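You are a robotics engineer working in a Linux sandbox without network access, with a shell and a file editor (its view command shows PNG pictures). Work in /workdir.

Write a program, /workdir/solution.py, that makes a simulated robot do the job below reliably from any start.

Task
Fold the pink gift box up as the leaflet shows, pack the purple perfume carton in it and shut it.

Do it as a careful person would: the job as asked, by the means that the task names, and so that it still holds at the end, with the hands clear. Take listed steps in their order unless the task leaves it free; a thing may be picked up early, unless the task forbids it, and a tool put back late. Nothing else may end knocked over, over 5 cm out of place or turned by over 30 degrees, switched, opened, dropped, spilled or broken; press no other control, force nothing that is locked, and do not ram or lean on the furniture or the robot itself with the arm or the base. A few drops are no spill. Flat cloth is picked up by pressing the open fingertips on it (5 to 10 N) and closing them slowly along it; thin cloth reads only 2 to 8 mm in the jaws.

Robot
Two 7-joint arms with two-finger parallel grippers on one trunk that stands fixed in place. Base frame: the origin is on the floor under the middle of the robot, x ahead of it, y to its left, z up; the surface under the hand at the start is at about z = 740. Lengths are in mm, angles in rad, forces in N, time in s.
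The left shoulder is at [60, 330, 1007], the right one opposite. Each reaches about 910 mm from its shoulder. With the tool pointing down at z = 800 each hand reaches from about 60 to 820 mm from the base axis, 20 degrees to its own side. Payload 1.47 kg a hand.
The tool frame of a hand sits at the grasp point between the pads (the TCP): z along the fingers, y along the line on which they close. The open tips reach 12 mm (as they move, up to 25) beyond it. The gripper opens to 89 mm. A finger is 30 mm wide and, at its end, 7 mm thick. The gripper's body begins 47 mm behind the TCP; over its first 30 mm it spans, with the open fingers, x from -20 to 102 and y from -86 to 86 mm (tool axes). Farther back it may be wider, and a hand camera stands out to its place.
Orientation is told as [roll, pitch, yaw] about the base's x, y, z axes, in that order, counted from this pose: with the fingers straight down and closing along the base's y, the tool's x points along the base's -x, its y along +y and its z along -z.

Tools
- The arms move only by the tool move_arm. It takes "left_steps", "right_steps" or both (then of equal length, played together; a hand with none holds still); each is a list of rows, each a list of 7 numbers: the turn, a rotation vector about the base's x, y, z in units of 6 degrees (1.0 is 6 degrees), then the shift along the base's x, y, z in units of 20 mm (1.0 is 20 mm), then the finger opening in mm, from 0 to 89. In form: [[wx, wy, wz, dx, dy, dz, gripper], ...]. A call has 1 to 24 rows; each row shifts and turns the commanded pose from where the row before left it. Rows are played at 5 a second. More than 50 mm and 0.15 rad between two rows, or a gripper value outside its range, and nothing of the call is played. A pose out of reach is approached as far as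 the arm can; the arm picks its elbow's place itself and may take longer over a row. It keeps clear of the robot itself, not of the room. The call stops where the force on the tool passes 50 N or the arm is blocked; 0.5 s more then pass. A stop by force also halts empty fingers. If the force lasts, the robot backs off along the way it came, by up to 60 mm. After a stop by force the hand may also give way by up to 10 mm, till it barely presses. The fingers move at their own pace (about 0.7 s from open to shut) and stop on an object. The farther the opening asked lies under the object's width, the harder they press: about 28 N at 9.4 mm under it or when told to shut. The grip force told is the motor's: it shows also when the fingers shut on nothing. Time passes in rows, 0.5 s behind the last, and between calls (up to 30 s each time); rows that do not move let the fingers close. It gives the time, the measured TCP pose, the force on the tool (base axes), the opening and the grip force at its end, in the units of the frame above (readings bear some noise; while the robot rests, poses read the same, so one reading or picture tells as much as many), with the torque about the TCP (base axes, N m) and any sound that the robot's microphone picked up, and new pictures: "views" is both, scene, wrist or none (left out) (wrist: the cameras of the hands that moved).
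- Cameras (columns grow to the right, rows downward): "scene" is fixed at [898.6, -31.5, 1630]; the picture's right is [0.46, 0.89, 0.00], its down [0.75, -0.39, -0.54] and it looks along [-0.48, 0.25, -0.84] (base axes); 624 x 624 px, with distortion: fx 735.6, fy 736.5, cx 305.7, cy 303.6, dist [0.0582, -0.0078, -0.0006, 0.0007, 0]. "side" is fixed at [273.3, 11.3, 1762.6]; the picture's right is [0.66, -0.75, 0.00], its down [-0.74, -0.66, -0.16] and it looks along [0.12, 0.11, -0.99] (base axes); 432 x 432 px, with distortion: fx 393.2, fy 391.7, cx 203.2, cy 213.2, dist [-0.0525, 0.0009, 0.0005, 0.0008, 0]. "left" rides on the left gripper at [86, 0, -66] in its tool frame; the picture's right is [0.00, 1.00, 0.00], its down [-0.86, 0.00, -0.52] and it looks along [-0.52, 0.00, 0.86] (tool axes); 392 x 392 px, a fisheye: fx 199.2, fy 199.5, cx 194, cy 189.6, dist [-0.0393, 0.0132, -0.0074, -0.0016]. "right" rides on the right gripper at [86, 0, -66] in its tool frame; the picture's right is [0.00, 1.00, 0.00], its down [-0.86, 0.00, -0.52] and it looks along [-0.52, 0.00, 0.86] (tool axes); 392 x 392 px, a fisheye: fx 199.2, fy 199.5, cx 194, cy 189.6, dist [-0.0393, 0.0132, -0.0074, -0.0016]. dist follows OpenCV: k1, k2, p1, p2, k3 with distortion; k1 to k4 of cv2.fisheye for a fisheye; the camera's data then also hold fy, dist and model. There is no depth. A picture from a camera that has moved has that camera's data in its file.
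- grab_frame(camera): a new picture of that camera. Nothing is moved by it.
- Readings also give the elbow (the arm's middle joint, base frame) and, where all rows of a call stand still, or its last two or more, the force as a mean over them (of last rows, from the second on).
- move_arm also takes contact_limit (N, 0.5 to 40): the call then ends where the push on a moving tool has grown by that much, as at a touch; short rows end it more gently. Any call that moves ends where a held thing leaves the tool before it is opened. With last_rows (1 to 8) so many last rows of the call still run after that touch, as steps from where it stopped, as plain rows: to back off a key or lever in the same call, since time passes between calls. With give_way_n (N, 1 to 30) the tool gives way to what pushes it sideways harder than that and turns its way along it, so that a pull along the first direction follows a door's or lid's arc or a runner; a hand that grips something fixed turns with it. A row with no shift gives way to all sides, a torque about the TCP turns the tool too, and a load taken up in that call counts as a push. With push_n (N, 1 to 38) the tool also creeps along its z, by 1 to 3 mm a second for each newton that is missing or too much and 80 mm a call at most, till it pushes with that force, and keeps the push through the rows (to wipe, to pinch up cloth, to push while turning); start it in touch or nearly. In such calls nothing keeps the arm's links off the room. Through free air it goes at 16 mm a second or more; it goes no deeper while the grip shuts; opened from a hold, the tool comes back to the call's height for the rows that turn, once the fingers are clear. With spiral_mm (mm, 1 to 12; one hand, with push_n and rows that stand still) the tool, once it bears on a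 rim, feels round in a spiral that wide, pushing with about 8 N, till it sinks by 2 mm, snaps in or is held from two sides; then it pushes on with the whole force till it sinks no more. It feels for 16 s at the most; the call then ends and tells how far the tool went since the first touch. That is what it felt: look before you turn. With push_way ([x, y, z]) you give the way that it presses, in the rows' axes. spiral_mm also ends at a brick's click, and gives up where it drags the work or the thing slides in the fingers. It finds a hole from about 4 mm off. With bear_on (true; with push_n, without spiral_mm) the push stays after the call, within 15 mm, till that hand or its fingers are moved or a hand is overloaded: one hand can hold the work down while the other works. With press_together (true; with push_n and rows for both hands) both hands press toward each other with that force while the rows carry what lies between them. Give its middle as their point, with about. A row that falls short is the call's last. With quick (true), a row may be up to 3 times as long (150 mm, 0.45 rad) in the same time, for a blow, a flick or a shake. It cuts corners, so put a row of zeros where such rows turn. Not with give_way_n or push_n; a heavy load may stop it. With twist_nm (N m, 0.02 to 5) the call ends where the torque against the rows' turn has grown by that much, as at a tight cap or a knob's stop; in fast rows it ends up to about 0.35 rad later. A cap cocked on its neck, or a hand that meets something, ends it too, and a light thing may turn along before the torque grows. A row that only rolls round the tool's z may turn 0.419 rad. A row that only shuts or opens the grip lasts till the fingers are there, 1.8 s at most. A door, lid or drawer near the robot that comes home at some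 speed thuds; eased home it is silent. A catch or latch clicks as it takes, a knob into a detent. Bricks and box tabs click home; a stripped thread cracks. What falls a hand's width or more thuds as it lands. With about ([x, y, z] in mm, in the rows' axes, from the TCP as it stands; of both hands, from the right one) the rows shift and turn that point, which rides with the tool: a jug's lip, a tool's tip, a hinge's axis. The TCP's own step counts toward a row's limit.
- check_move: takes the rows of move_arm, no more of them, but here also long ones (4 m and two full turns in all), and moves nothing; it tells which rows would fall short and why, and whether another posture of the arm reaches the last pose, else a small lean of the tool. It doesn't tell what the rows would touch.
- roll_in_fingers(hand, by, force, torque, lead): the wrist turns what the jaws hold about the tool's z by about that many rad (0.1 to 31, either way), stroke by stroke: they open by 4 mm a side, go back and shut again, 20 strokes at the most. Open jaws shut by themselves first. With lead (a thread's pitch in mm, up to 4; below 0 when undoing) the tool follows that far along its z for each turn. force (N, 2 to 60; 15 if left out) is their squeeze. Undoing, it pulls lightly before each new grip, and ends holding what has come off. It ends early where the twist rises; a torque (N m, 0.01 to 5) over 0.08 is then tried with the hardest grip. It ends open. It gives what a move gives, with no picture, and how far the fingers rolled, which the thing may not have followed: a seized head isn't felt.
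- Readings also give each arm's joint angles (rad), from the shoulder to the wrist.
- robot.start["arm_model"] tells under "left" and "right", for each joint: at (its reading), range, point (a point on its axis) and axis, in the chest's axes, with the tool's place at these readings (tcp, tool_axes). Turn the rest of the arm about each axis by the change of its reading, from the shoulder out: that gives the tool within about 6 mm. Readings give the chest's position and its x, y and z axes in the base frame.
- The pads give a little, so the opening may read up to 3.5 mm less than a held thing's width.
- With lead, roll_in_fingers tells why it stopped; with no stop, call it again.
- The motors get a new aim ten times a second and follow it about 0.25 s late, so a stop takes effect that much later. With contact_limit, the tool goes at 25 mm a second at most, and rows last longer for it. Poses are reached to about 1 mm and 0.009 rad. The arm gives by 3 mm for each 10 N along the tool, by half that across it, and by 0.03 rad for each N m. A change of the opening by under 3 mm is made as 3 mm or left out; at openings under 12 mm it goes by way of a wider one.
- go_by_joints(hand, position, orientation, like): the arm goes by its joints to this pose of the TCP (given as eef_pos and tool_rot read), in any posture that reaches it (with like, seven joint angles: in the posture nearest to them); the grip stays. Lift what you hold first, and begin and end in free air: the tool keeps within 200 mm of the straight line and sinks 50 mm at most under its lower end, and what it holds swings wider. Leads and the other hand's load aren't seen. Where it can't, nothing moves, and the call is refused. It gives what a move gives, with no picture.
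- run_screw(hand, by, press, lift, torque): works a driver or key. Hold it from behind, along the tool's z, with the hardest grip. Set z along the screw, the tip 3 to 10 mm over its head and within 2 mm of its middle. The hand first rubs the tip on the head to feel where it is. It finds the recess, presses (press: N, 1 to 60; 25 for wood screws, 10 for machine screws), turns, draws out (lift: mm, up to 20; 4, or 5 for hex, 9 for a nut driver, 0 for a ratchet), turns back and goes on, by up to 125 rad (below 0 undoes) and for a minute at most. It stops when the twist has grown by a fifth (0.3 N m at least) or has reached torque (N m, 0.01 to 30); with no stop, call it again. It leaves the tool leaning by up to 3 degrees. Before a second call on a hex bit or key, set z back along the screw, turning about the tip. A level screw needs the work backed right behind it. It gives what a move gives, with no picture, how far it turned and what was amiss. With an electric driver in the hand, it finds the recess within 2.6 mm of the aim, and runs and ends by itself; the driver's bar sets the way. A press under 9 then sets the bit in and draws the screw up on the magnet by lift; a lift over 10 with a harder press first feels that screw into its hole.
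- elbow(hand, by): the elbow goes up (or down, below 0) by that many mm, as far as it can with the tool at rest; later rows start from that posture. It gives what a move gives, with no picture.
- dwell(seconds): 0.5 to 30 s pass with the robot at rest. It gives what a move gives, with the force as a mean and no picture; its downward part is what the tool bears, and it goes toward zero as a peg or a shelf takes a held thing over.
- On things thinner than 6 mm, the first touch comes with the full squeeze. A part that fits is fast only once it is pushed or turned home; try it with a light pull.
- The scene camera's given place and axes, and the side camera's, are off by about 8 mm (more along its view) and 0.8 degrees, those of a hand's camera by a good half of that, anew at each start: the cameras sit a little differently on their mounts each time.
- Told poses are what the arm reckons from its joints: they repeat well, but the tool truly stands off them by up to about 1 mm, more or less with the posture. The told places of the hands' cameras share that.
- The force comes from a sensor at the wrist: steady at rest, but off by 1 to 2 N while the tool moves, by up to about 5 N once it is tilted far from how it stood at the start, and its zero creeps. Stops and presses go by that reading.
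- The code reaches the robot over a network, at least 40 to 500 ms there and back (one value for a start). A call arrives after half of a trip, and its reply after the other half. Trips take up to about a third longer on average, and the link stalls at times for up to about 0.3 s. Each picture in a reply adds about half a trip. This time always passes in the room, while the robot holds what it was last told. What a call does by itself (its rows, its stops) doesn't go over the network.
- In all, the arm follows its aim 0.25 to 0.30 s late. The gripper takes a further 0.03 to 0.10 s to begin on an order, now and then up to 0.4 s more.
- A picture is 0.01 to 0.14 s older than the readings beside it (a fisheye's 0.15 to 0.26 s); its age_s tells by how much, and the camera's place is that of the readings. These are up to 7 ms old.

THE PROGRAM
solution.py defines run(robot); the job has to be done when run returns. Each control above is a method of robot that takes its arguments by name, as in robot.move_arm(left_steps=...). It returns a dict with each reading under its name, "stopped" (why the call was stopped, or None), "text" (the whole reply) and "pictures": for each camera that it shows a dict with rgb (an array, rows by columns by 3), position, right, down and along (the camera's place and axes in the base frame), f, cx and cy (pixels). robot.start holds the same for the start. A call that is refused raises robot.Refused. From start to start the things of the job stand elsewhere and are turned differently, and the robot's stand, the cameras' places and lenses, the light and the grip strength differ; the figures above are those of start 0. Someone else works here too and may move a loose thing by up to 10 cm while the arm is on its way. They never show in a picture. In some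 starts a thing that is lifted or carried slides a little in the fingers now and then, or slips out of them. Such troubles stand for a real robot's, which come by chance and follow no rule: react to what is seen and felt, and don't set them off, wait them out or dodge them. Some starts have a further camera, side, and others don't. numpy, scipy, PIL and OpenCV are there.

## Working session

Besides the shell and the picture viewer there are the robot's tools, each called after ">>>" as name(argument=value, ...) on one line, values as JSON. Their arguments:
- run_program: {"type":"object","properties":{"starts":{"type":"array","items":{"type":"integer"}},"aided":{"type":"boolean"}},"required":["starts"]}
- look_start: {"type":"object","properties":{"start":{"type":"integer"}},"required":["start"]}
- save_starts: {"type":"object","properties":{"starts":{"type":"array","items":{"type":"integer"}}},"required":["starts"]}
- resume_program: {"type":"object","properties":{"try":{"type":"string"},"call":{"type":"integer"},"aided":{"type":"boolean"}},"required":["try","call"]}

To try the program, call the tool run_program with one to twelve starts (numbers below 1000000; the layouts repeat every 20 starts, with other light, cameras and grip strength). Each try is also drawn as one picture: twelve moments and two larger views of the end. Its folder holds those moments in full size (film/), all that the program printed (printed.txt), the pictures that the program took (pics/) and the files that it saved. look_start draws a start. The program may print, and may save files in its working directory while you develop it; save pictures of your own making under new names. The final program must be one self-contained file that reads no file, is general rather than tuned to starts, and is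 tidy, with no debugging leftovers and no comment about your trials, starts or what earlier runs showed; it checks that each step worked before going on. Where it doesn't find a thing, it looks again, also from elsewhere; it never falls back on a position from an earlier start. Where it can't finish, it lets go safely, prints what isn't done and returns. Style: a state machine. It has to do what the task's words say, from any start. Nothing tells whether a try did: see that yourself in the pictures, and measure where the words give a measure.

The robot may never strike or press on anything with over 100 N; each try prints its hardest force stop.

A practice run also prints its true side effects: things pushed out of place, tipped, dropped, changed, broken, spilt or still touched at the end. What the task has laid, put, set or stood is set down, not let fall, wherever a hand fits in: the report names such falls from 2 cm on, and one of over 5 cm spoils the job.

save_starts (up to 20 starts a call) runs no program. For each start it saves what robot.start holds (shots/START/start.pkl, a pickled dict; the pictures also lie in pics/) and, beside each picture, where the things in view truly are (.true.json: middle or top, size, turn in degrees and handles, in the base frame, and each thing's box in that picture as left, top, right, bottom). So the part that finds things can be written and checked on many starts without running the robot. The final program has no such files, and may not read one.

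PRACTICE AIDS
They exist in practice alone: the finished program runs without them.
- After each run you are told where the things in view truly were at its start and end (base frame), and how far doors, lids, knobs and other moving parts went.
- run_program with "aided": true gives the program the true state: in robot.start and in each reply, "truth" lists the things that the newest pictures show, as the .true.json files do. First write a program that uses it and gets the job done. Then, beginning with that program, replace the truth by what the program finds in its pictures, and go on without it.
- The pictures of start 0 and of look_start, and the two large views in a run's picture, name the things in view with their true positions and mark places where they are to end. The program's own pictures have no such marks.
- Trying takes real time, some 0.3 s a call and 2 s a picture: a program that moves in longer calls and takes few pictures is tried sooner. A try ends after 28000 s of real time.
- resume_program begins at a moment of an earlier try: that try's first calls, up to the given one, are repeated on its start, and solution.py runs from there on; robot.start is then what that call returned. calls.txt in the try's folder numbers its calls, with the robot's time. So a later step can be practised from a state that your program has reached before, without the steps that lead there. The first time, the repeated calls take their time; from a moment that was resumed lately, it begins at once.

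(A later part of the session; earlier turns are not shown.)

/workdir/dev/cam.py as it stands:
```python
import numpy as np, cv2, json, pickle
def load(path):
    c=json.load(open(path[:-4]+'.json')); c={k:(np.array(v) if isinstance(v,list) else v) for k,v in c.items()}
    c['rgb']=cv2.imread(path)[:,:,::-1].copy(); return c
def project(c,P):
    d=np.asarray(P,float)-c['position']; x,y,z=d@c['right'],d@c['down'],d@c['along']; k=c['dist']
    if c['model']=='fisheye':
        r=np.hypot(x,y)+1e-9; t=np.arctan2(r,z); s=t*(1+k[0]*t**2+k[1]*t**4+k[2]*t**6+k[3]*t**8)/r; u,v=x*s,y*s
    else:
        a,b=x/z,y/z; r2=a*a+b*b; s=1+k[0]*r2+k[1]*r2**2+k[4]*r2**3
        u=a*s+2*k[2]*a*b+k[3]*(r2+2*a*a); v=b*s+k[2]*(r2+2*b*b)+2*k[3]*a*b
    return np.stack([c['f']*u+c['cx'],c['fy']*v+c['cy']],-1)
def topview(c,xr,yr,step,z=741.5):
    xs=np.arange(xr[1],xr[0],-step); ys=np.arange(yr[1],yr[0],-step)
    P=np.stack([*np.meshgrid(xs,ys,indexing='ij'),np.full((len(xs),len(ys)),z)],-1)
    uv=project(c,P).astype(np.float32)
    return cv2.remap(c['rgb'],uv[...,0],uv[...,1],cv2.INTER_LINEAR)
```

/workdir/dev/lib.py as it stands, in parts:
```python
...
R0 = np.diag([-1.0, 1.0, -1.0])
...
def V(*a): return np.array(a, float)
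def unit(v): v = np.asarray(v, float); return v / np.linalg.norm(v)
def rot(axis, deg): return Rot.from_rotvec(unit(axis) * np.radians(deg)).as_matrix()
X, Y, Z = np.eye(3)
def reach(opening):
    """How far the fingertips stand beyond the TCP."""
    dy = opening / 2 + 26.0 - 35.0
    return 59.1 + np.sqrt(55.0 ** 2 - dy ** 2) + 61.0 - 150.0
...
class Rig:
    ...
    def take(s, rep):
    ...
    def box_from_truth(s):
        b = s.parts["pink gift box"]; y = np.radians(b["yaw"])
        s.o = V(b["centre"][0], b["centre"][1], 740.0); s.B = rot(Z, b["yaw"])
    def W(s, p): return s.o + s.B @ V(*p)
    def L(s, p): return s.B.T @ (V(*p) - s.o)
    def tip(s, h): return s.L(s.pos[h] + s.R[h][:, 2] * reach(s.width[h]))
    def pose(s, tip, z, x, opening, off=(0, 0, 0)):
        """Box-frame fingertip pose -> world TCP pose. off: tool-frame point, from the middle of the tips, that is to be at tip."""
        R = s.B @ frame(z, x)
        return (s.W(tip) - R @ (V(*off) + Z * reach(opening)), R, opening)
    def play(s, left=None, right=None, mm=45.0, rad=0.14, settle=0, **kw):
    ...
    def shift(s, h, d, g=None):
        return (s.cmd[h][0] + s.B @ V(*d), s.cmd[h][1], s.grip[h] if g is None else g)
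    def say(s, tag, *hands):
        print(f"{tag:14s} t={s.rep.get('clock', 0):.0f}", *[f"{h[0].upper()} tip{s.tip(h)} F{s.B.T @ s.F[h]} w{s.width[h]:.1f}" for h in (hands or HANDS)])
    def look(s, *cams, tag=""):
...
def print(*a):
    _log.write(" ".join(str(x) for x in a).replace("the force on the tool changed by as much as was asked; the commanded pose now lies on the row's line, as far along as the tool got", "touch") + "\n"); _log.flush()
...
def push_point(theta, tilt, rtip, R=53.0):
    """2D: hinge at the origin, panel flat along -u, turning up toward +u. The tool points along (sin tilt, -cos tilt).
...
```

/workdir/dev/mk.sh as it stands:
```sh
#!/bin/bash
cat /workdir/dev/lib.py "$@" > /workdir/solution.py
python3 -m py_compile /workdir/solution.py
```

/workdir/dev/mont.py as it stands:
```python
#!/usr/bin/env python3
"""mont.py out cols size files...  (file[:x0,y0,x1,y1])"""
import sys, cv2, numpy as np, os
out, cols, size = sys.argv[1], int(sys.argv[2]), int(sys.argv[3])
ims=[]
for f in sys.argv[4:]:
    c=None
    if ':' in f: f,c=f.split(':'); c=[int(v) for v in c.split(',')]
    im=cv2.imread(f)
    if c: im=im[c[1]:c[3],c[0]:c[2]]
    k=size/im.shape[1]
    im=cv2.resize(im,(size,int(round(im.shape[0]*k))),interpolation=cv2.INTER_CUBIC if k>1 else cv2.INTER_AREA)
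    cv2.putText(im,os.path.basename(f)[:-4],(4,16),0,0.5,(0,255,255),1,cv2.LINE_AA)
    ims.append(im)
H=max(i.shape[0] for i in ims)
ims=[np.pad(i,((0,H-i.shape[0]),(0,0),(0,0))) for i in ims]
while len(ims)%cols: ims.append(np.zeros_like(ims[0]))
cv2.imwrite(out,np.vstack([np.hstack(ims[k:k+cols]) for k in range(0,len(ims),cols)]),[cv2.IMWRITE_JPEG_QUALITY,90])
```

```bash
cd /workdir/dev
cat > e5.py <<'E'

def run(robot):
    import pickle
    g = Rig(robot); g.box_from_truth(); out = []
    def view(eye, at, up):
        along = unit(V(*at) - V(*eye)); down = -unit(V(*up) - along * np.dot(up, along)); right = np.cross(down, along)
        C = np.column_stack([right, down, along]); Ct = np.column_stack([(0, 1, 0), unit((-0.86, 0, -0.52)), unit((-0.52, 0, 0.86))])
        R = C @ Ct.T
        return (V(*eye) - R @ V(86, 0, -66), R, 89)
    def shot(h):
        g.take(robot.grab_frame(camera=h)); out.append((h, g.rep["pictures"][h], g.pos[h], g.R[h]))
    c = g.W((0, 60, 0))
    park = {h: (V(350, s * 380, 1000), R0, 89) for h, s in (("left", 1), ("right", -1))}
    for h, other, s in (("right", "left", -1), ("left", "right", 1)):
        g.go(other, park[other])
        for up, hgt, d in (((-1, 0, 0), 280, (-40, 0)), ((0, -s, 0), 280, (0, -s * 40)), ((1, 0, 0), 280, (40, 0))):
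            g.go(h, view(c + V(*d, hgt), c - V(*d, 0), up)); g.play(**{h: g.shift(h, (0, 0, 0))}); shot(h)
        if h == "right":
            for p in ((110, -50), (110, 70), (100, 180), (0, -60)):
                g.go(h, view(g.W((*p, 150)), g.W((*p, 0)), (-1, 0, 0))); g.play(**{h: g.shift(h, (0, 0, 0))}); shot(h)
    pickle.dump(out, open("views.pkl", "wb"))
E
./mk.sh e5.py
```

```text
(no output)
```

>>> run_program(starts=[3], aided=true)

```text
start 3: the program ran to its end; ended at 73 s after 38 calls; force stops 0; side effects: none; picture: runs/013_start3/film.png
truly, at the start (base frame, mm): pink gift box middle [475.0, 142.0, 741.0], turned -97.0 degrees; purple perfume carton middle [557.0, -112.0, 758.0], turned 21.0 degrees; pink gift box inside top [479.0, 142.0, 743.0], turned -97.0 degrees; pink gift box right inner wall middle [452.0, -36.0, 741.0], turned to 0.0 degrees (shut 90.0, open 0.0); pink gift box right wall top middle [456.0, -7.0, 741.0], turned to 0.0 degrees (shut 90.0, open 0.0); pink gift box right back ear middle [539.0, 19.0, 741.0], turned to 0.0 degrees (shut 90.0, open 0.0); pink gift box right outer wall middle [460.0, 23.0, 741.0], turned to -0.0 degrees (shut 90.0, open 0.0); pink gift box right lid wing middle [622.0, 21.0, 741.0], turned to 0.0 degrees (shut 90.0, open 0.0); pink gift box right front ear middle [382.0, 40.0, 741.0], turned to -0.0 degrees (shut 90.0, open 0.0); pink gift box left front ear middle [411.0, 265.0, 741.0], turned to -0.0 degrees (shut 90.0, open 0.0); pink gift box front wall middle [396.0, 152.0, 741.0], turned to 0.0 degrees (shut 90.0, open 0.0); pink gift box left outer wall middle [491.0, 261.0, 741.0], turned to -0.0 degrees (shut 90.0, open 0.0); pink gift box back wall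 middle [555.0, 132.0, 741.0], turned to -0.0 degrees (shut 90.0, open 0.0); pink gift box left wall top middle [494.0, 291.0, 741.0], turned to 0.0 degrees (shut 90.0, open 0.0); pink gift box left inner wall middle [498.0, 320.0, 741.0], turned to 0.0 degrees (shut 90.0, open 0.0); pink gift box lid middle [633.0, 122.0, 741.0], turned to -0.0 degrees (shut 90.0, open 0.0)
truly, at the end (base frame, mm): pink gift box middle [475.0, 142.0, 741.0], turned -97.0 degrees; purple perfume carton middle [557.0, -112.0, 758.0], turned 21.0 degrees; pink gift box inside top [479.0, 142.0, 743.0], turned -97.0 degrees; pink gift box back wall middle [555.0, 132.0, 741.0], turned to -0.0 degrees (shut 90.0, open 0.0); pink gift box front wall middle [396.0, 152.0, 741.0], turned to 0.0 degrees (shut 90.0, open 0.0); pink gift box right back ear middle [539.0, 19.0, 741.0], turned to 0.0 degrees (shut 90.0, open 0.0); pink gift box right outer wall middle [460.0, 23.0, 741.0], turned to -0.0 degrees (shut 90.0, open 0.0); pink gift box left back ear middle [568.0, 245.0, 741.0], turned to 0.0 degrees (shut 90.0, open 0.0); pink gift box lid middle [633.0, 122.0, 741.0], turned to -0.0 degrees (shut 90.0, open 0.0); pink gift box left outer wall middle [491.0, 261.0, 741.0], turned to -0.0 degrees (shut 90.0, open 0.0); pink gift box right wall top middle [456.0, -7.0, 741.0], turned to 0.0 degrees (shut 90.0, open 0.0); pink gift box left wall top middle [494.0, 291.0, 741.0], turned to 0.0 degrees (shut 90.0, open 0.0); pink gift box right front ear middle [382.0, 40.0, 741.0], turned to -0.0 degrees (shut 90.0, open 0.0); pink gift box right lid wing middle [622.0, 21.0, 741.0], turned to 0.0 degrees (shut 90.0, open 0.0); pink gift box left front ear middle [411.0, 265.0,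 741.0], turned to -0.0 degrees (shut 90.0, open 0.0); pink gift box left lid wing middle [647.0, 222.0, 741.0], turned to 0.0 degrees (shut 90.0, open 0.0)
truly, parts that move: pink gift box right inner wall turns from 90 (shut) to 0 (open) degrees: 0 at the start, 0 to 0 on the way, 0 at the end; pink gift box right wall top turns from 90 (shut) to 0 (open) degrees: 0 at the start, 0 to 0 on the way, 0 at the end; pink gift box right back ear turns from 90 (shut) to 0 (open) degrees: 0 at the start, 0 to 0 on the way, 0 at the end; pink gift box right outer wall turns from 90 (shut) to 0 (open) degrees: -0 at the start, -0 to -0 on the way, -0 at the end; pink gift box right lid wing turns from 90 (shut) to 0 (open) degrees: 0 at the start, 0 to 0 on the way, 0 at the end; pink gift box right front ear turns from 90 (shut) to 0 (open) degrees: -0 at the start, -0 to -0 on the way, -0 at the end; pink gift box left front ear turns from 90 (shut) to 0 (open) degrees: -0 at the start, -0 to -0 on the way, -0 at the end; pink gift box front wall turns from 90 (shut) to 0 (open) degrees: 0 at the start, 0 to 0 on the way, 0 at the end
```

```bash
cd /workdir/dev; ./lg; python3 - <<'E'
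from cam import *
import glob
d=sorted(glob.glob('/workdir/runs/*'))[-1]
vs=pickle.load(open(d+'/views.pkl','rb'))
y=np.radians(-97); B=np.array([[np.cos(y),-np.sin(y),0],[np.sin(y),np.cos(y),0],[0,0,1]]); o=np.array([475,142,740.])
def rect(c,x0,x1,y0,y1,k):
    xs=np.arange(x0,x1,1/k); ys=np.arange(y1,y0,-1/k); XX,YY=np.meshgrid(xs,ys)
    uv=project(c,np.stack([XX,YY,np.full_like(XX,3)],-1)@B.T+o).astype(np.float32)
    im=cv2.remap(c['rgb'],uv[...,0],uv[...,1],cv2.INTER_CUBIC)
    for x in range(int(np.ceil(x0/20))*20,x1,20): cv2.line(im,(int((x-x0)*k),0),(int((x-x0)*k),8),(255,255,0),1); cv2.putText(im,str(x),(int((x-x0)*k)-10,20),0,0.35,(255,255,0),1)
    for v in range(int(np.ceil(y0/20))*20,y1,20): cv2.line(im,(0,int((y1-v)*k)),(8,int((y1-v)*k)),(255,255,0),1); cv2.putText(im,str(v),(10,int((y1-v)*k)+4),0,0.35,(255,255,0),1)
    return im
a=rect(vs[3][1],-20,220,-120,10,3); b=rect(vs[4][1],-20,220,10,120,3); c=rect(vs[5][1],-20,220,120,275,3)
left=np.vstack([c,b,a]); r=np.vstack([vs[i][1]['rgb'] for i in (0,1,2)]); r=np.pad(r,((0,left.shape[0]-r.shape[0]),(0,0),(0,0)))
cv2.imwrite('/workdir/pics/m.jpg',np.hstack([left,r])[:,:,::-1],[1,92])
E
```

```text
/workdir/runs/013_start3/
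   OFF right 34.5 0.054 right hand out of reach, approached as far as the arm can: row 6 (row 6: the arm is stretched; short by 34.0 mm and 0.052 rad) | right joints allow a turn about the tool's z of: [5.585, -0.698]
   OFF right 15.9 0.009 right hand out of reach, approached as far as the arm can: row 3 (row 3: the arm is stretched; short by 17.0 mm and 0.017 rad) | right joints allow a turn about the tool's z of: [5.76, -0.524]
   OFF right 126.9 0.01 right hand out of reach, approached as far as the arm can: row 1 (row 1: the arm is stretched; short by 42.0 mm and 0.0 rad) | right joints allow a turn about the tool's z of: [5.76, -0.524]
```

View /workdir/pics/m.jpg

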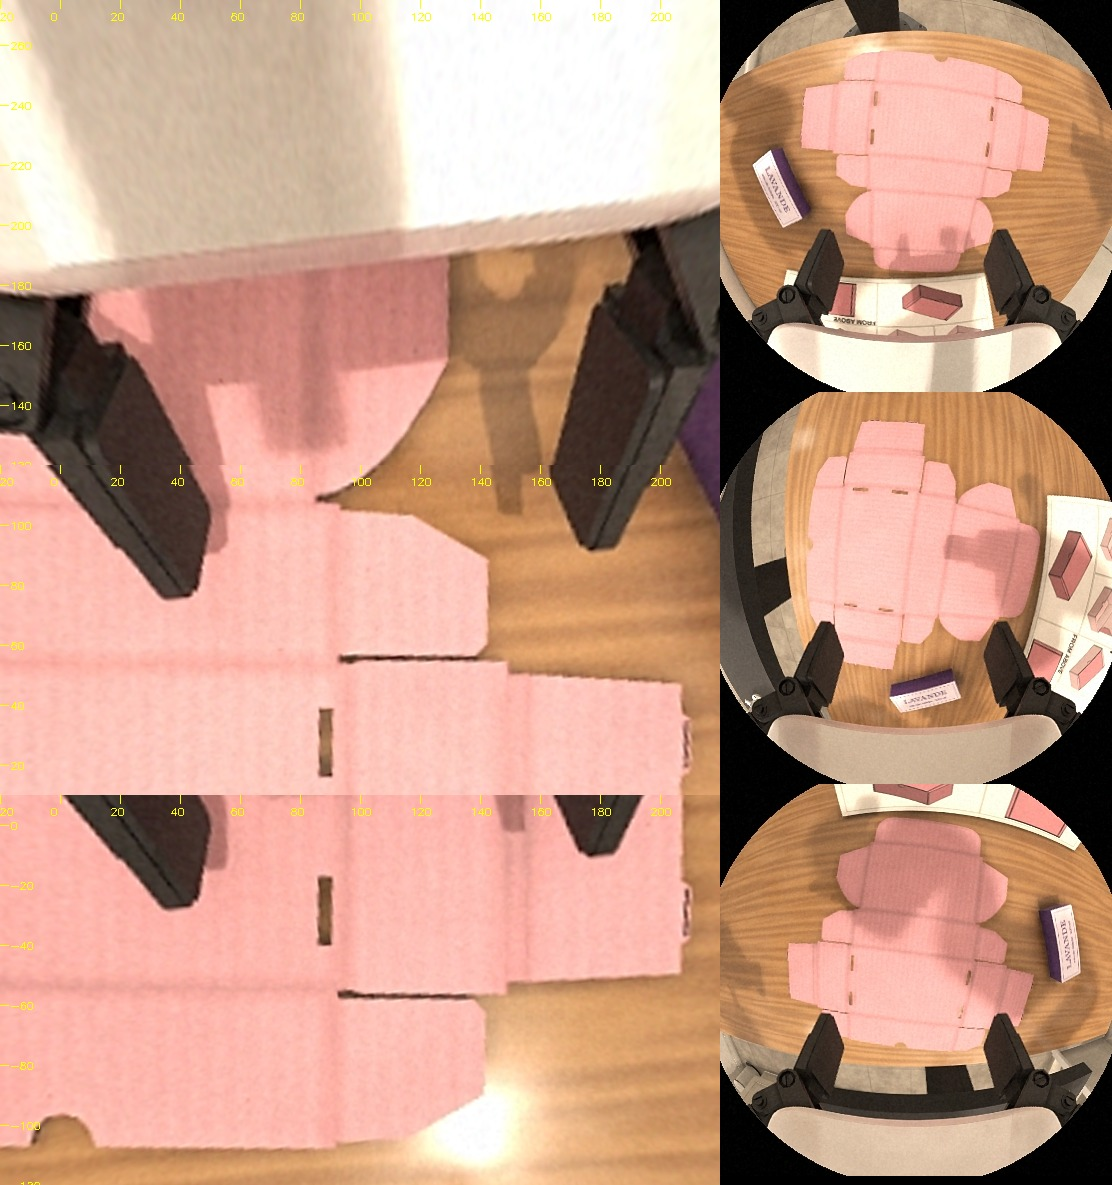

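```bash
cd /workdir/dev; cat > e4.py <<'E'

def run(robot):
    g = Rig(robot)
    g.box_from_truth()
    D = V(0, 0, -1)
    zl = rot(X, -15) @ rot(Y, -35) @ D
    g.go("left", g.pose((-10, 0, 120), zl, (0, 1, 0), 0))
    def P(theta, tilt, rtip):
        u, w = push_point(theta, tilt, rtip)
        return g.pose((35, -54 + u, 1.5 + w), rot(X, tilt) @ D, (1, 0, 0), 0)
    g.go("right", g.pose((35, -170, 100), rot(X, 45) @ D, (1, 0, 0), 0))
    g.play(left=g.pose((-10, 0, 10), zl, (0, 1, 0), 0), right=g.pose((35, -140, -12), rot(X, 45) @ D, (1, 0, 0), 0), settle=1); g.say("near")
    g.bear("left", 30, push_way=[0, 0, -1]); g.say("press", "left")
    g.play(right=P(-4, 45, 48), views="both")
    def ang(): return g.fresh.get("front wall", {}).get("now")
    for a in (10, 20, 30, 45, 0, 60, 20, 75, 90, 40, 105, 55, 120, 70, 135, 80, 60):
        last = getattr(g, "last", 0); g.last = a
        g.play(right=[P(b, 45, 48 - min(max(b, 0), 30) / 5) for b in np.linspace(last, a, 2 + int(abs(a - last) / 10))[1:]], settle=2, views="wrist")
        F = g.B.T @ g.F["right"]; th = np.radians(ang() or a)
        print(a, ang(), "tip", g.tip("right"), "F", F, "tang", round(-F[1] * np.sin(th) - F[2] * np.cos(th), 2), g.fresh["pink gift box"]["tilt"], g.L(g.fresh["pink gift box"]["centre"]), g.fresh["pink gift box"]["yaw"])
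    for i in range(3): g.take(robot.dwell(seconds=25)); g.look("right")
    g.look("scene")
E
./mk.sh e4.py
```

```text
(no output)
```

>>> run_program(starts=[7], aided=true)

```text
start 7: the program ran to its end; ended at 142 s after 30 calls; force stops 0; side effects: gift box is still touched; picture: runs/014_start7/film.png
truly, at the start (base frame, mm): pink gift box middle [462.0, 150.0, 741.0], turned -96.0 degrees; purple perfume carton middle [602.0, -80.0, 758.0], turned -132.0 degrees; pink gift box inside top [466.0, 149.0, 743.0], turned -96.0 degrees; pink gift box right inner wall middle [444.0, -28.0, 741.0], turned to 0.0 degrees (shut 90.0, open 0.0); pink gift box right wall top middle [447.0, 1.0, 741.0], turned to 0.0 degrees (shut 90.0, open 0.0); pink gift box right outer wall middle [450.0, 31.0, 741.0], turned to -0.0 degrees (shut 90.0, open 0.0); pink gift box right back ear middle [529.0, 29.0, 741.0], turned to 0.0 degrees (shut 90.0, open 0.0); pink gift box right front ear middle [372.0, 45.0, 741.0], turned to -0.0 degrees (shut 90.0, open 0.0); pink gift box right lid wing middle [611.0, 33.0, 741.0], turned to 0.0 degrees (shut 90.0, open 0.0); pink gift box left front ear middle [395.0, 271.0, 741.0], turned to -0.0 degrees (shut 90.0, open 0.0); pink gift box front wall middle [382.0, 158.0, 741.0], turned to -0.0 degrees (shut 90.0, open 0.0); pink gift box left outer wall middle [475.0, 269.0, 741.0], turned to -0.0 degrees (shut 90.0, open 0.0); pink gift box back wall middle [542.0, 142.0, 741.0], turned to -0.0 degrees (shut 90.0, open 0.0); pink gift box left wall top middle [478.0, 299.0, 741.0], turned to 0.0 degrees (shut 90.0, open 0.0); pink gift box left inner wall middle [481.0, 328.0, 741.0], turned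 to 0.0 degrees (shut 90.0, open 0.0); pink gift box left back ear middle [553.0, 255.0, 741.0], turned to 0.0 degrees (shut 90.0, open 0.0)
truly, at the end (base frame, mm): pink gift box middle [467.0, 149.0, 741.0], turned -95.0 degrees; purple perfume carton middle [602.0, -80.0, 758.0], turned -132.0 degrees; pink gift box inside top [471.0, 149.0, 743.0], turned -95.0 degrees; pink gift box front wall middle [403.0, 155.0, 766.0], turned to 67.5 degrees (shut 90.0, open 0.0); pink gift box back wall middle [547.0, 142.0, 742.0], turned to 0.0 degrees (shut 90.0, open 0.0); pink gift box right front ear middle [393.0, 42.0, 765.0], turned to 0.0 degrees (shut 90.0, open 0.0); pink gift box left outer wall middle [477.0, 269.0, 742.0], turned to 0.0 degrees (shut 90.0, open 0.0); pink gift box left front ear middle [413.0, 268.0, 765.0], turned to -0.0 degrees (shut 90.0, open 0.0); pink gift box left back ear middle [556.0, 255.0, 742.0], turned to 0.0 degrees (shut 90.0, open 0.0); pink gift box left wall top middle [480.0, 298.0, 742.0], turned to -0.0 degrees (shut 90.0, open 0.0); pink gift box right outer wall middle [456.0, 30.0, 742.0], turned to 0.0 degrees (shut 90.0, open 0.0); pink gift box left inner wall middle [483.0, 328.0, 742.0], turned to -0.0 degrees (shut 90.0, open 0.0); pink gift box lid middle [625.0, 135.0, 742.0], turned to -0.0 degrees (shut 90.0, open 0.0); pink gift box right back ear middle [535.0, 29.0, 742.0], turned to 0.1 degrees (shut 90.0, open 0.0); pink gift box right wall top middle [453.0, 0.0, 742.0], turned to -0.0 degrees (shut 90.0, open 0.0); pink gift box left lid wing middle [636.0, 235.0, 742.0], turned to 0.0 degrees (shut 90.0, open 0.0)
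truly, parts that move: pink gift box right inner wall turns from 90 (shut) to 0 (open) degrees: 0 at the start, 0 to 0 on the way, -0 at the end; pink gift box right wall top turns from 90 (shut) to 0 (open) degrees: 0 at the start, 0 to 0 on the way, -0 at the end; pink gift box right outer wall turns from 90 (shut) to 0 (open) degrees: -0 at the start, -0 to 0.1 on the way, 0 at the end; pink gift box right back ear turns from 90 (shut) to 0 (open) degrees: 0 at the start, 0 to 0.1 on the way, 0.1 at the end; pink gift box right front ear turns from 90 (shut) to 0 (open) degrees: -0 at the start, -0 to -0 on the way, 0 at the end; pink gift box right lid wing turns from 90 (shut) to 0 (open) degrees: 0 at the start, 0 to 0 on the way, 0 at the end; pink gift box left front ear turns from 90 (shut) to 0 (open) degrees: -0 at the start, -0 to -0 on the way, -0 at the end; pink gift box front wall turns from 90 (shut) to 0 (open) degrees: -0 at the start, -0 to 129.1 on the way, 67.5 at the end
```

```bash
/workdir/dev/lg
```

```text
/workdir/runs/014_start7/
near           t=12 L tip[-10.3  -0.4  10.4] F[0.1 0.  0.3] w0.0 R tip[  35.5 -140.2  -12.7] F[ 0.9  1.  -0.1] w0.0
press          t=15 L tip[-10.7  -0.6   5.8] F[ -1.1 -11.4  29. ] w0.0
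10 11.1 tip [  36.1 -103.6   -9.6] F [ 2.2 -1.  -3.2] tang 3.33 0 [-0.1  1.   1. ] -96.0
20 20.5 tip [  36.1 -101.4   -1.2] F [ 2.5 -0.7 -4.6] tang 4.57 0 [-0.2  2.   1. ] -96.0
30 30.7 tip [ 35.7 -98.4   8.9] F [ 0.2 -0.4 -4. ] tang 3.63 0 [-0.2  2.   1. ] -96.0
45 44.6 tip [ 35.9 -92.9  21.7] F [ 0.8 -0.4 -4.1] tang 3.21 0 [-0.2  2.   1. ] -96.0
0 20.5 tip [  35.7 -102.5  -19.2] F [ 0.7  0.5 -0.2] tang 0.02 0 [-0.2  2.   1. ] -96.0
60 52.6 tip [ 35.6 -84.1  32.2] F [ 1.8 -0.7 -2.8] tang 2.27 0 [-0.3  3.   1. ] -95.0
20 11.7 tip [  35.  -103.9    1.4] F [ 1.7 -2.6  2. ] tang -1.42 0 [-0.3  3.   1. ] -95.0
75 64.8 tip [ 35.4 -74.6  39. ] F [ 0.7 -3.1 -1.3] tang 3.4 0 [0.6 4.1 1. ] -95.0
90 81.9 tip [ 35.  -61.3  43.5] F [ 1.2 -3.4  0. ] tang 3.36 0 [0.6 4.1 1. ] -95.0
40 34.1 tip [ 36.  -95.3  18.9] F [ 1.3 -1.3  1.2] tang -0.28 0 [0.6 4.1 1. ] -95.0
105 97.3 tip [ 35.4 -48.4  43.4] F [ 2.  -3.  -0.3] tang 2.94 0 [0.6 4.1 1. ] -95.0
55 49.8 tip [ 36.2 -87.   29.9] F [ 0.8  0.7 -0.1] tang -0.46 0 [0.6 4.1 1. ] -95.0
120 112.9 tip [ 35.1 -36.5  40.1] F [ 0.8 -2.5  2.1] tang 3.15 0 [0.6 4.1 1. ] -95.0
70 64.1 tip [ 36.1 -75.5  38.1] F [ 0.9  0.6 -0.2] tang -0.45 0 [0.6 4.1 1. ] -95.0
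135 129.1 tip [ 35.1 -25.7  34. ] F [ 1.4 -1.7  2.6] tang 2.93 0 [0.6 4.1 1. ] -95.0
80 74.4 tip [ 35.7 -67.3  40.8] F [ 1.4  0.3 -0.1] tang -0.31 0 [0.6 4.1 1. ] -95.0
60 67.5 tip [ 35.  -82.9  33.2] F [ 1.   1.  -0.2] tang -0.86 0 [0.6 4.1 1. ] -95.0
  >  FW=68 box (array([0.6, 4.1, 1. ]), -95.0, 0)
  >  FW=68 box (array([0.6, 4.1, 1. ]), -95.0, 0)
  >  FW=68 box (array([0.5, 5.1, 1. ]), -95.0, 0)
  >  FW=68 box (array([0.5, 5.1, 1. ]), -95.0, 0)
```

```bash
cd /workdir; ls dev runs; cat dev/lib.py
```

```text
dev:
cam.py
e1.py
e2.py
e3.py
e4.py
e5.py
lg
lib.py
mk.sh
mont.py
t_ik.py

runs:
002_start5
003_start0
004_start0
005_start0
006_start0
007_start0
008_start0
009_start0
010_start0
011_start0
012_start7
013_start3
014_start7
import numpy as np, cv2, json
from scipy.spatial.transform import Rotation as Rot
np.set_printoptions(precision=1, suppress=True, linewidth=170)
R0 = np.diag([-1.0, 1.0, -1.0])
HANDS = ("left", "right")
def V(*a): return np.array(a, float)
def unit(v): v = np.asarray(v, float); return v / np.linalg.norm(v)
def rot(axis, deg): return Rot.from_rotvec(unit(axis) * np.radians(deg)).as_matrix()
X, Y, Z = np.eye(3)
def reach(opening):
    """How far the fingertips stand beyond the TCP."""
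    dy = opening / 2 + 26.0 - 35.0
    return 59.1 + np.sqrt(55.0 ** 2 - dy ** 2) + 61.0 - 150.0
def frame(z, x):
    z = unit(z); x = unit(np.asarray(x, float) - z * np.dot(x, z))
    return np.column_stack([x, np.cross(z, x), z])

class Rig:
    def __init__(s, robot):
        s.r = robot; s.parts = {}; s.n = 0
        s.take(robot.start)
        s.cmd = {h: (s.pos[h].copy(), s.R[h].copy()) for h in HANDS}
        s.grip = {h: float(np.clip(round(s.width[h]), 0, 89)) for h in HANDS}
        for h in HANDS:
            if s.grip[h] < 2: s.grip[h] = 0.0
        s.o = V(0, 0, 740); s.B = np.eye(3)
    def take(s, rep):
        s.rep = rep
        if "left_eef_pos" in rep:
            s.pos = {h: V(*rep[h + "_eef_pos"]) for h in HANDS}
            s.R = {h: Rot.from_euler("xyz", rep[h + "_tool_rot"]).as_matrix() @ R0 for h in HANDS}
            s.F = {h: V(*rep[h + "_ft_force"]) for h in HANDS}
            s.width = {h: rep[h + "_grip_width"] for h in HANDS}
        t = rep.get("truth")
        if t:
            s.truth = t
            things = t["things"] if isinstance(t, dict) and "things" in t else t
            s.fresh = {}
            if isinstance(things, dict):
                things = [x for v in things.values() for x in (v["things"] if isinstance(v, dict) else v)]
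            for x in things:
                s.fresh[x["name"].replace("pink gift box ", "")] = x
            s.parts.update(s.fresh)
        return rep
    def box_from_truth(s):
        b = s.parts["pink gift box"]; y = np.radians(b["yaw"])
        s.o = V(b["centre"][0], b["centre"][1], 740.0); s.B = rot(Z, b["yaw"])
    def W(s, p): return s.o + s.B @ V(*p)
    def L(s, p): return s.B.T @ (V(*p) - s.o)
    def tip(s, h): return s.L(s.pos[h] + s.R[h][:, 2] * reach(s.width[h]))
    def pose(s, tip, z, x, opening, off=(0, 0, 0)):
        """Box-frame fingertip pose -> world TCP pose. off: tool-frame point, from the middle of the tips, that is to be at tip."""
        R = s.B @ frame(z, x)
        return (s.W(tip) - R @ (V(*off) + Z * reach(opening)), R, opening)
    def play(s, left=None, right=None, mm=45.0, rad=0.14, settle=0, **kw):
        ways = {h: w for h, w in (("left", left), ("right", right)) if w}
        for h in ways:
            if isinstance(ways[h], tuple): ways[h] = [ways[h]]
        n = max(len(w) for w in ways.values())
        cur = {h: (*s.cmd[h], s.grip[h]) for h in ways}
        seq = {h: [] for h in ways}
        for i in range(n):
            nxt = {h: w[min(i, len(w) - 1)] for h, w in ways.items()}
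            k = 1
            for h in ways:
                k = max(k, int(np.ceil(np.linalg.norm(nxt[h][0] - cur[h][0]) / mm)), int(np.ceil(Rot.from_matrix(nxt[h][1] @ cur[h][1].T).magnitude() / rad)))
            for h in ways:
                w = Rot.from_matrix(nxt[h][1] @ cur[h][1].T).as_rotvec()
                for j in range(1, k + 1):
                    seq[h].append((cur[h][0] + (nxt[h][0] - cur[h][0]) * j / k, Rot.from_rotvec(w * j / k).as_matrix() @ cur[h][1], nxt[h][2]))
            cur = nxt
        for h in ways: seq[h] += [seq[h][-1]] * settle
        total = len(next(iter(seq.values())))
        for a in range(0, total, 24):
            args = {}
            for h in ways:
                p, R = s.cmd[h]; rows = []
                for q, Q, g in seq[h][a:a + 24]:
                    rows.append([*map(float, Rot.from_matrix(Q @ R.T).as_rotvec() / np.radians(6)), *map(float, (q - p) / 20), float(g)])
                    p, R = q, Q
                args[h + "_steps"] = rows; s.cmd[h] = (p, R); s.grip[h] = g
            k2 = dict(kw)
            if a + 24 < total: k2.pop("views", None)
            rep = s.take(s.r.move_arm(**args, **k2))
            if rep["stopped"] or "push_n" in kw or "give_way_n" in kw:
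                for h in ways: s.cmd[h] = (s.pos[h].copy(), s.R[h].copy())
            if rep["stopped"]:
                print("   STOPPED:", rep["stopped"]); break
            for h in ways:
                e = np.linalg.norm(s.pos[h] - s.cmd[h][0]); er = Rot.from_matrix(s.R[h] @ s.cmd[h][1].T).magnitude()
                if e > 6 or er > 0.06:
                    print("   OFF", h, round(e, 1), round(er, 3), s.extra())
                    s.cmd[h] = (s.pos[h].copy(), s.R[h].copy())
        return rep
    def extra(s):
        return " | ".join(l for l in s.rep["text"].split("\n") if not l.startswith(("left_", "right_", "chest", "clock")))[:400]
    def shift(s, h, d, g=None):
        return (s.cmd[h][0] + s.B @ V(*d), s.cmd[h][1], s.grip[h] if g is None else g)
    def say(s, tag, *hands):
        print(f"{tag:14s} t={s.rep.get('clock', 0):.0f}", *[f"{h[0].upper()} tip{s.tip(h)} F{s.B.T @ s.F[h]} w{s.width[h]:.1f}" for h in (hands or HANDS)])
    def look(s, *cams, tag=""):
        got = {}
        for c in cams or ("scene",):
            try: s.take(s.r.grab_frame(camera=c))
            except s.r.Refused: continue
            got.update(getattr(s, "fresh", {}))
        short = lambda n: "".join(w[0] for w in n.split()).upper() if n != "lid" else "lid"
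        b = got.get("pink gift box")
        print("  >", tag, " ".join(f"{short(n)}={x['now']:.0f}" for n, x in sorted(got.items()) if "now" in x and abs(x["now"]) >= 0.5), "box", (s.L(b["centre"]), b["yaw"], b["tilt"]) if b else None)

class Arm:
    def __init__(s, model, chest):
        s.q0 = V(*model["at"]); s.lim = np.array(model["range"]); s.pt = np.array(model["point"]) + chest
        s.ax = np.array([unit(a) for a in model["axis"]]); s.tcp = V(*model["tcp"]) + chest
        u, _, vt = np.linalg.svd(np.array(model["tool_axes"]).T); s.T = u @ vt
    def fk(s, q):
        R = np.eye(3); t = np.zeros(3); pts = []; axs = []
        turns = Rot.from_rotvec(s.ax * (q - s.q0)[:, None]).as_matrix()
        for i in range(7):
            pts.append(R @ s.pt[i] + t); axs.append(R @ s.ax[i])
            t = t + R @ (s.pt[i] - turns[i] @ s.pt[i]); R = R @ turns[i]
        return R @ s.tcp + t, R @ s.T, np.array(pts), np.array(axs)
    def ik(s, p, R, q, n=60, pull=0.3):
        q = V(*q)
        for i in range(n):
            a, A, pts, axs = s.fk(q)
            e = np.r_[(p - a) / 300, Rot.from_matrix(R @ A.T).as_rotvec()]
            J = np.vstack([np.cross(axs, a - pts).T / 300, axs.T])
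            Ji = J.T @ np.linalg.inv(J @ J.T + 1e-3 * np.eye(6))
            up = np.r_[np.cross(axs[:3], pts[3] - pts[:3])[:, 2] / 300, 0, 0, 0, 0]
            want = up * 2 - np.clip(q - (s.lim[:, 1] - 0.4), 0, 9) * 3 + np.clip((s.lim[:, 0] + 0.4) - q, 0, 9) * 3 - V(0, 0, .15, 0, .05, 0, 0) * q
            d = Ji @ e + (np.eye(7) - np.linalg.pinv(J) @ J) @ want * (pull if i < n - 8 else 0)
            q = np.clip(q + d * min(1, 0.4 / (np.abs(d).max() + 1e-9)), s.lim[:, 0] + 0.03, s.lim[:, 1] - 0.03)
        return q, np.linalg.norm(e)
    def best(s, p, R):
        out = []
        az = np.arctan2(p[1] - s.pt[0][1], p[0] - s.pt[0][0]) * s.ax[0][2]
        for q7 in (-2, 0, 2):
            q, e = s.ik(p, R, V(az, 0, 0, 1.4, 0, 1.4, q7))
            out.append((e * 1000 - s.fk(q)[2][3][2] / 100 + abs(q[6]) * 0.1, q, e))
        return min(out, key=lambda o: o[0])[1:]

def _arms(s):
    if not hasattr(s, "arm"):
        m = s.r.start.get("arm_model") or __import__("pickle").load(open("/workdir/shots/0/start.pkl", "rb"))["arm_model"]
        s.arm = {h: Arm(m[h], V(0, 0, 1007)) for h in HANDS}
    return s.arm
def _jump(s, h, pose):
    p, R, g = pose
    q, e = _arms(s)[h].best(p, R)
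    if e > 0.01: print("   IK poor", h, e, np.round(q, 2))
    s.take(s.r.go_by_joints(hand=h, position=[float(v) for v in p], orientation=[float(v) for v in Rot.from_matrix(R @ R0.T).as_euler("xyz")], like=[float(v) for v in q]))
    if s.rep["stopped"]: print("   JUMP STOPPED", s.rep["stopped"])
    s.cmd[h] = (p.copy(), R.copy())
    if g != s.grip[h]: s.play(**{h: pose})
Rig.jump = _jump

_log = open("log.txt", "w")
def print(*a):
    _log.write(" ".join(str(x) for x in a).replace("the force on the tool changed by as much as was asked; the commanded pose now lies on the row's line, as far along as the tool got", "touch") + "\n"); _log.flush()
def _bear(s, h, n=20, **kw):
    s.play(**{h: [s.shift(h, (0, 0, 0))] * 8}, push_n=n, bear_on=True, **kw)
Rig.bear = _bear
def _go(s, h, pose):
    """Straight move if the joints allow it, else by joints."""
    arm = _arms(s)[h]; q = V(*s.rep[h + "_joint angles"]) if h + "_joint angles" in s.rep else s.q[h]
    goal, e = arm.best(pose[0], pose[1])
    p0, A = s.cmd[h]; w = Rot.from_matrix(pose[1] @ A.T).as_rotvec(); ok = True
    n = 1 + int(np.linalg.norm(w) / 0.3 + np.linalg.norm(pose[0] - p0) / 100)
    for k in range(1, n + 1):
        q, e = arm.ik(p0 + (pose[0] - p0) * k / n, Rot.from_rotvec(w * k / n).as_matrix() @ A, q, n=12, pull=0.1)
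        ok &= e < 0.01
    if ok and np.abs(q - goal).max() < 0.6: s.play(**{h: pose})
    else:
        q0 = s.q[h]; n = 1 + int(np.abs(goal - q0).max() / 0.3)
        s.play(**{h: [(p0 + (pose[0] - p0) * k / n, arm.fk(q0 + (goal - q0) * k / n)[1], pose[2]) for k in range(1, n)] + [pose]})
Rig.go = _go
_take = Rig.take
def _take2(s, rep):
    if "left_joint angles" in rep: s.q = {h: V(*rep[h + "_joint angles"]) for h in HANDS}
    return _take(s, rep)
Rig.take = _take2
FINGER = np.array([(4.5, 0), (10.5, -7), (10.5, -40), (-10.5, -40), (-10.5, -7), (-4.5, 0)])
def push_point(theta, tilt, rtip, R=53.0):
    """2D: hinge at the origin, panel flat along -u, turning up toward +u. The tool points along (sin tilt, -cos tilt).
    Returns where the tip's middle is when the closed fingers touch the outer face."""
    th, t = np.radians(theta), np.radians(tilt)
    e = V(-np.cos(th), np.sin(th)); n = V(np.sin(th), np.cos(th))
    z = V(np.sin(t), -np.cos(t)); y = V(np.cos(t), np.sin(t))
    P = FINGER[:, :1] * y + FINGER[:, 1:] * z
    P = np.vstack([a + (b - a) * np.linspace(0, 1, 60)[:, None] for a, b in zip(P, np.roll(P, -1, 0))])
    ok = P @ e + rtip <= R
    return e * rtip - n * (1.5 + (P @ n)[ok].max())
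```

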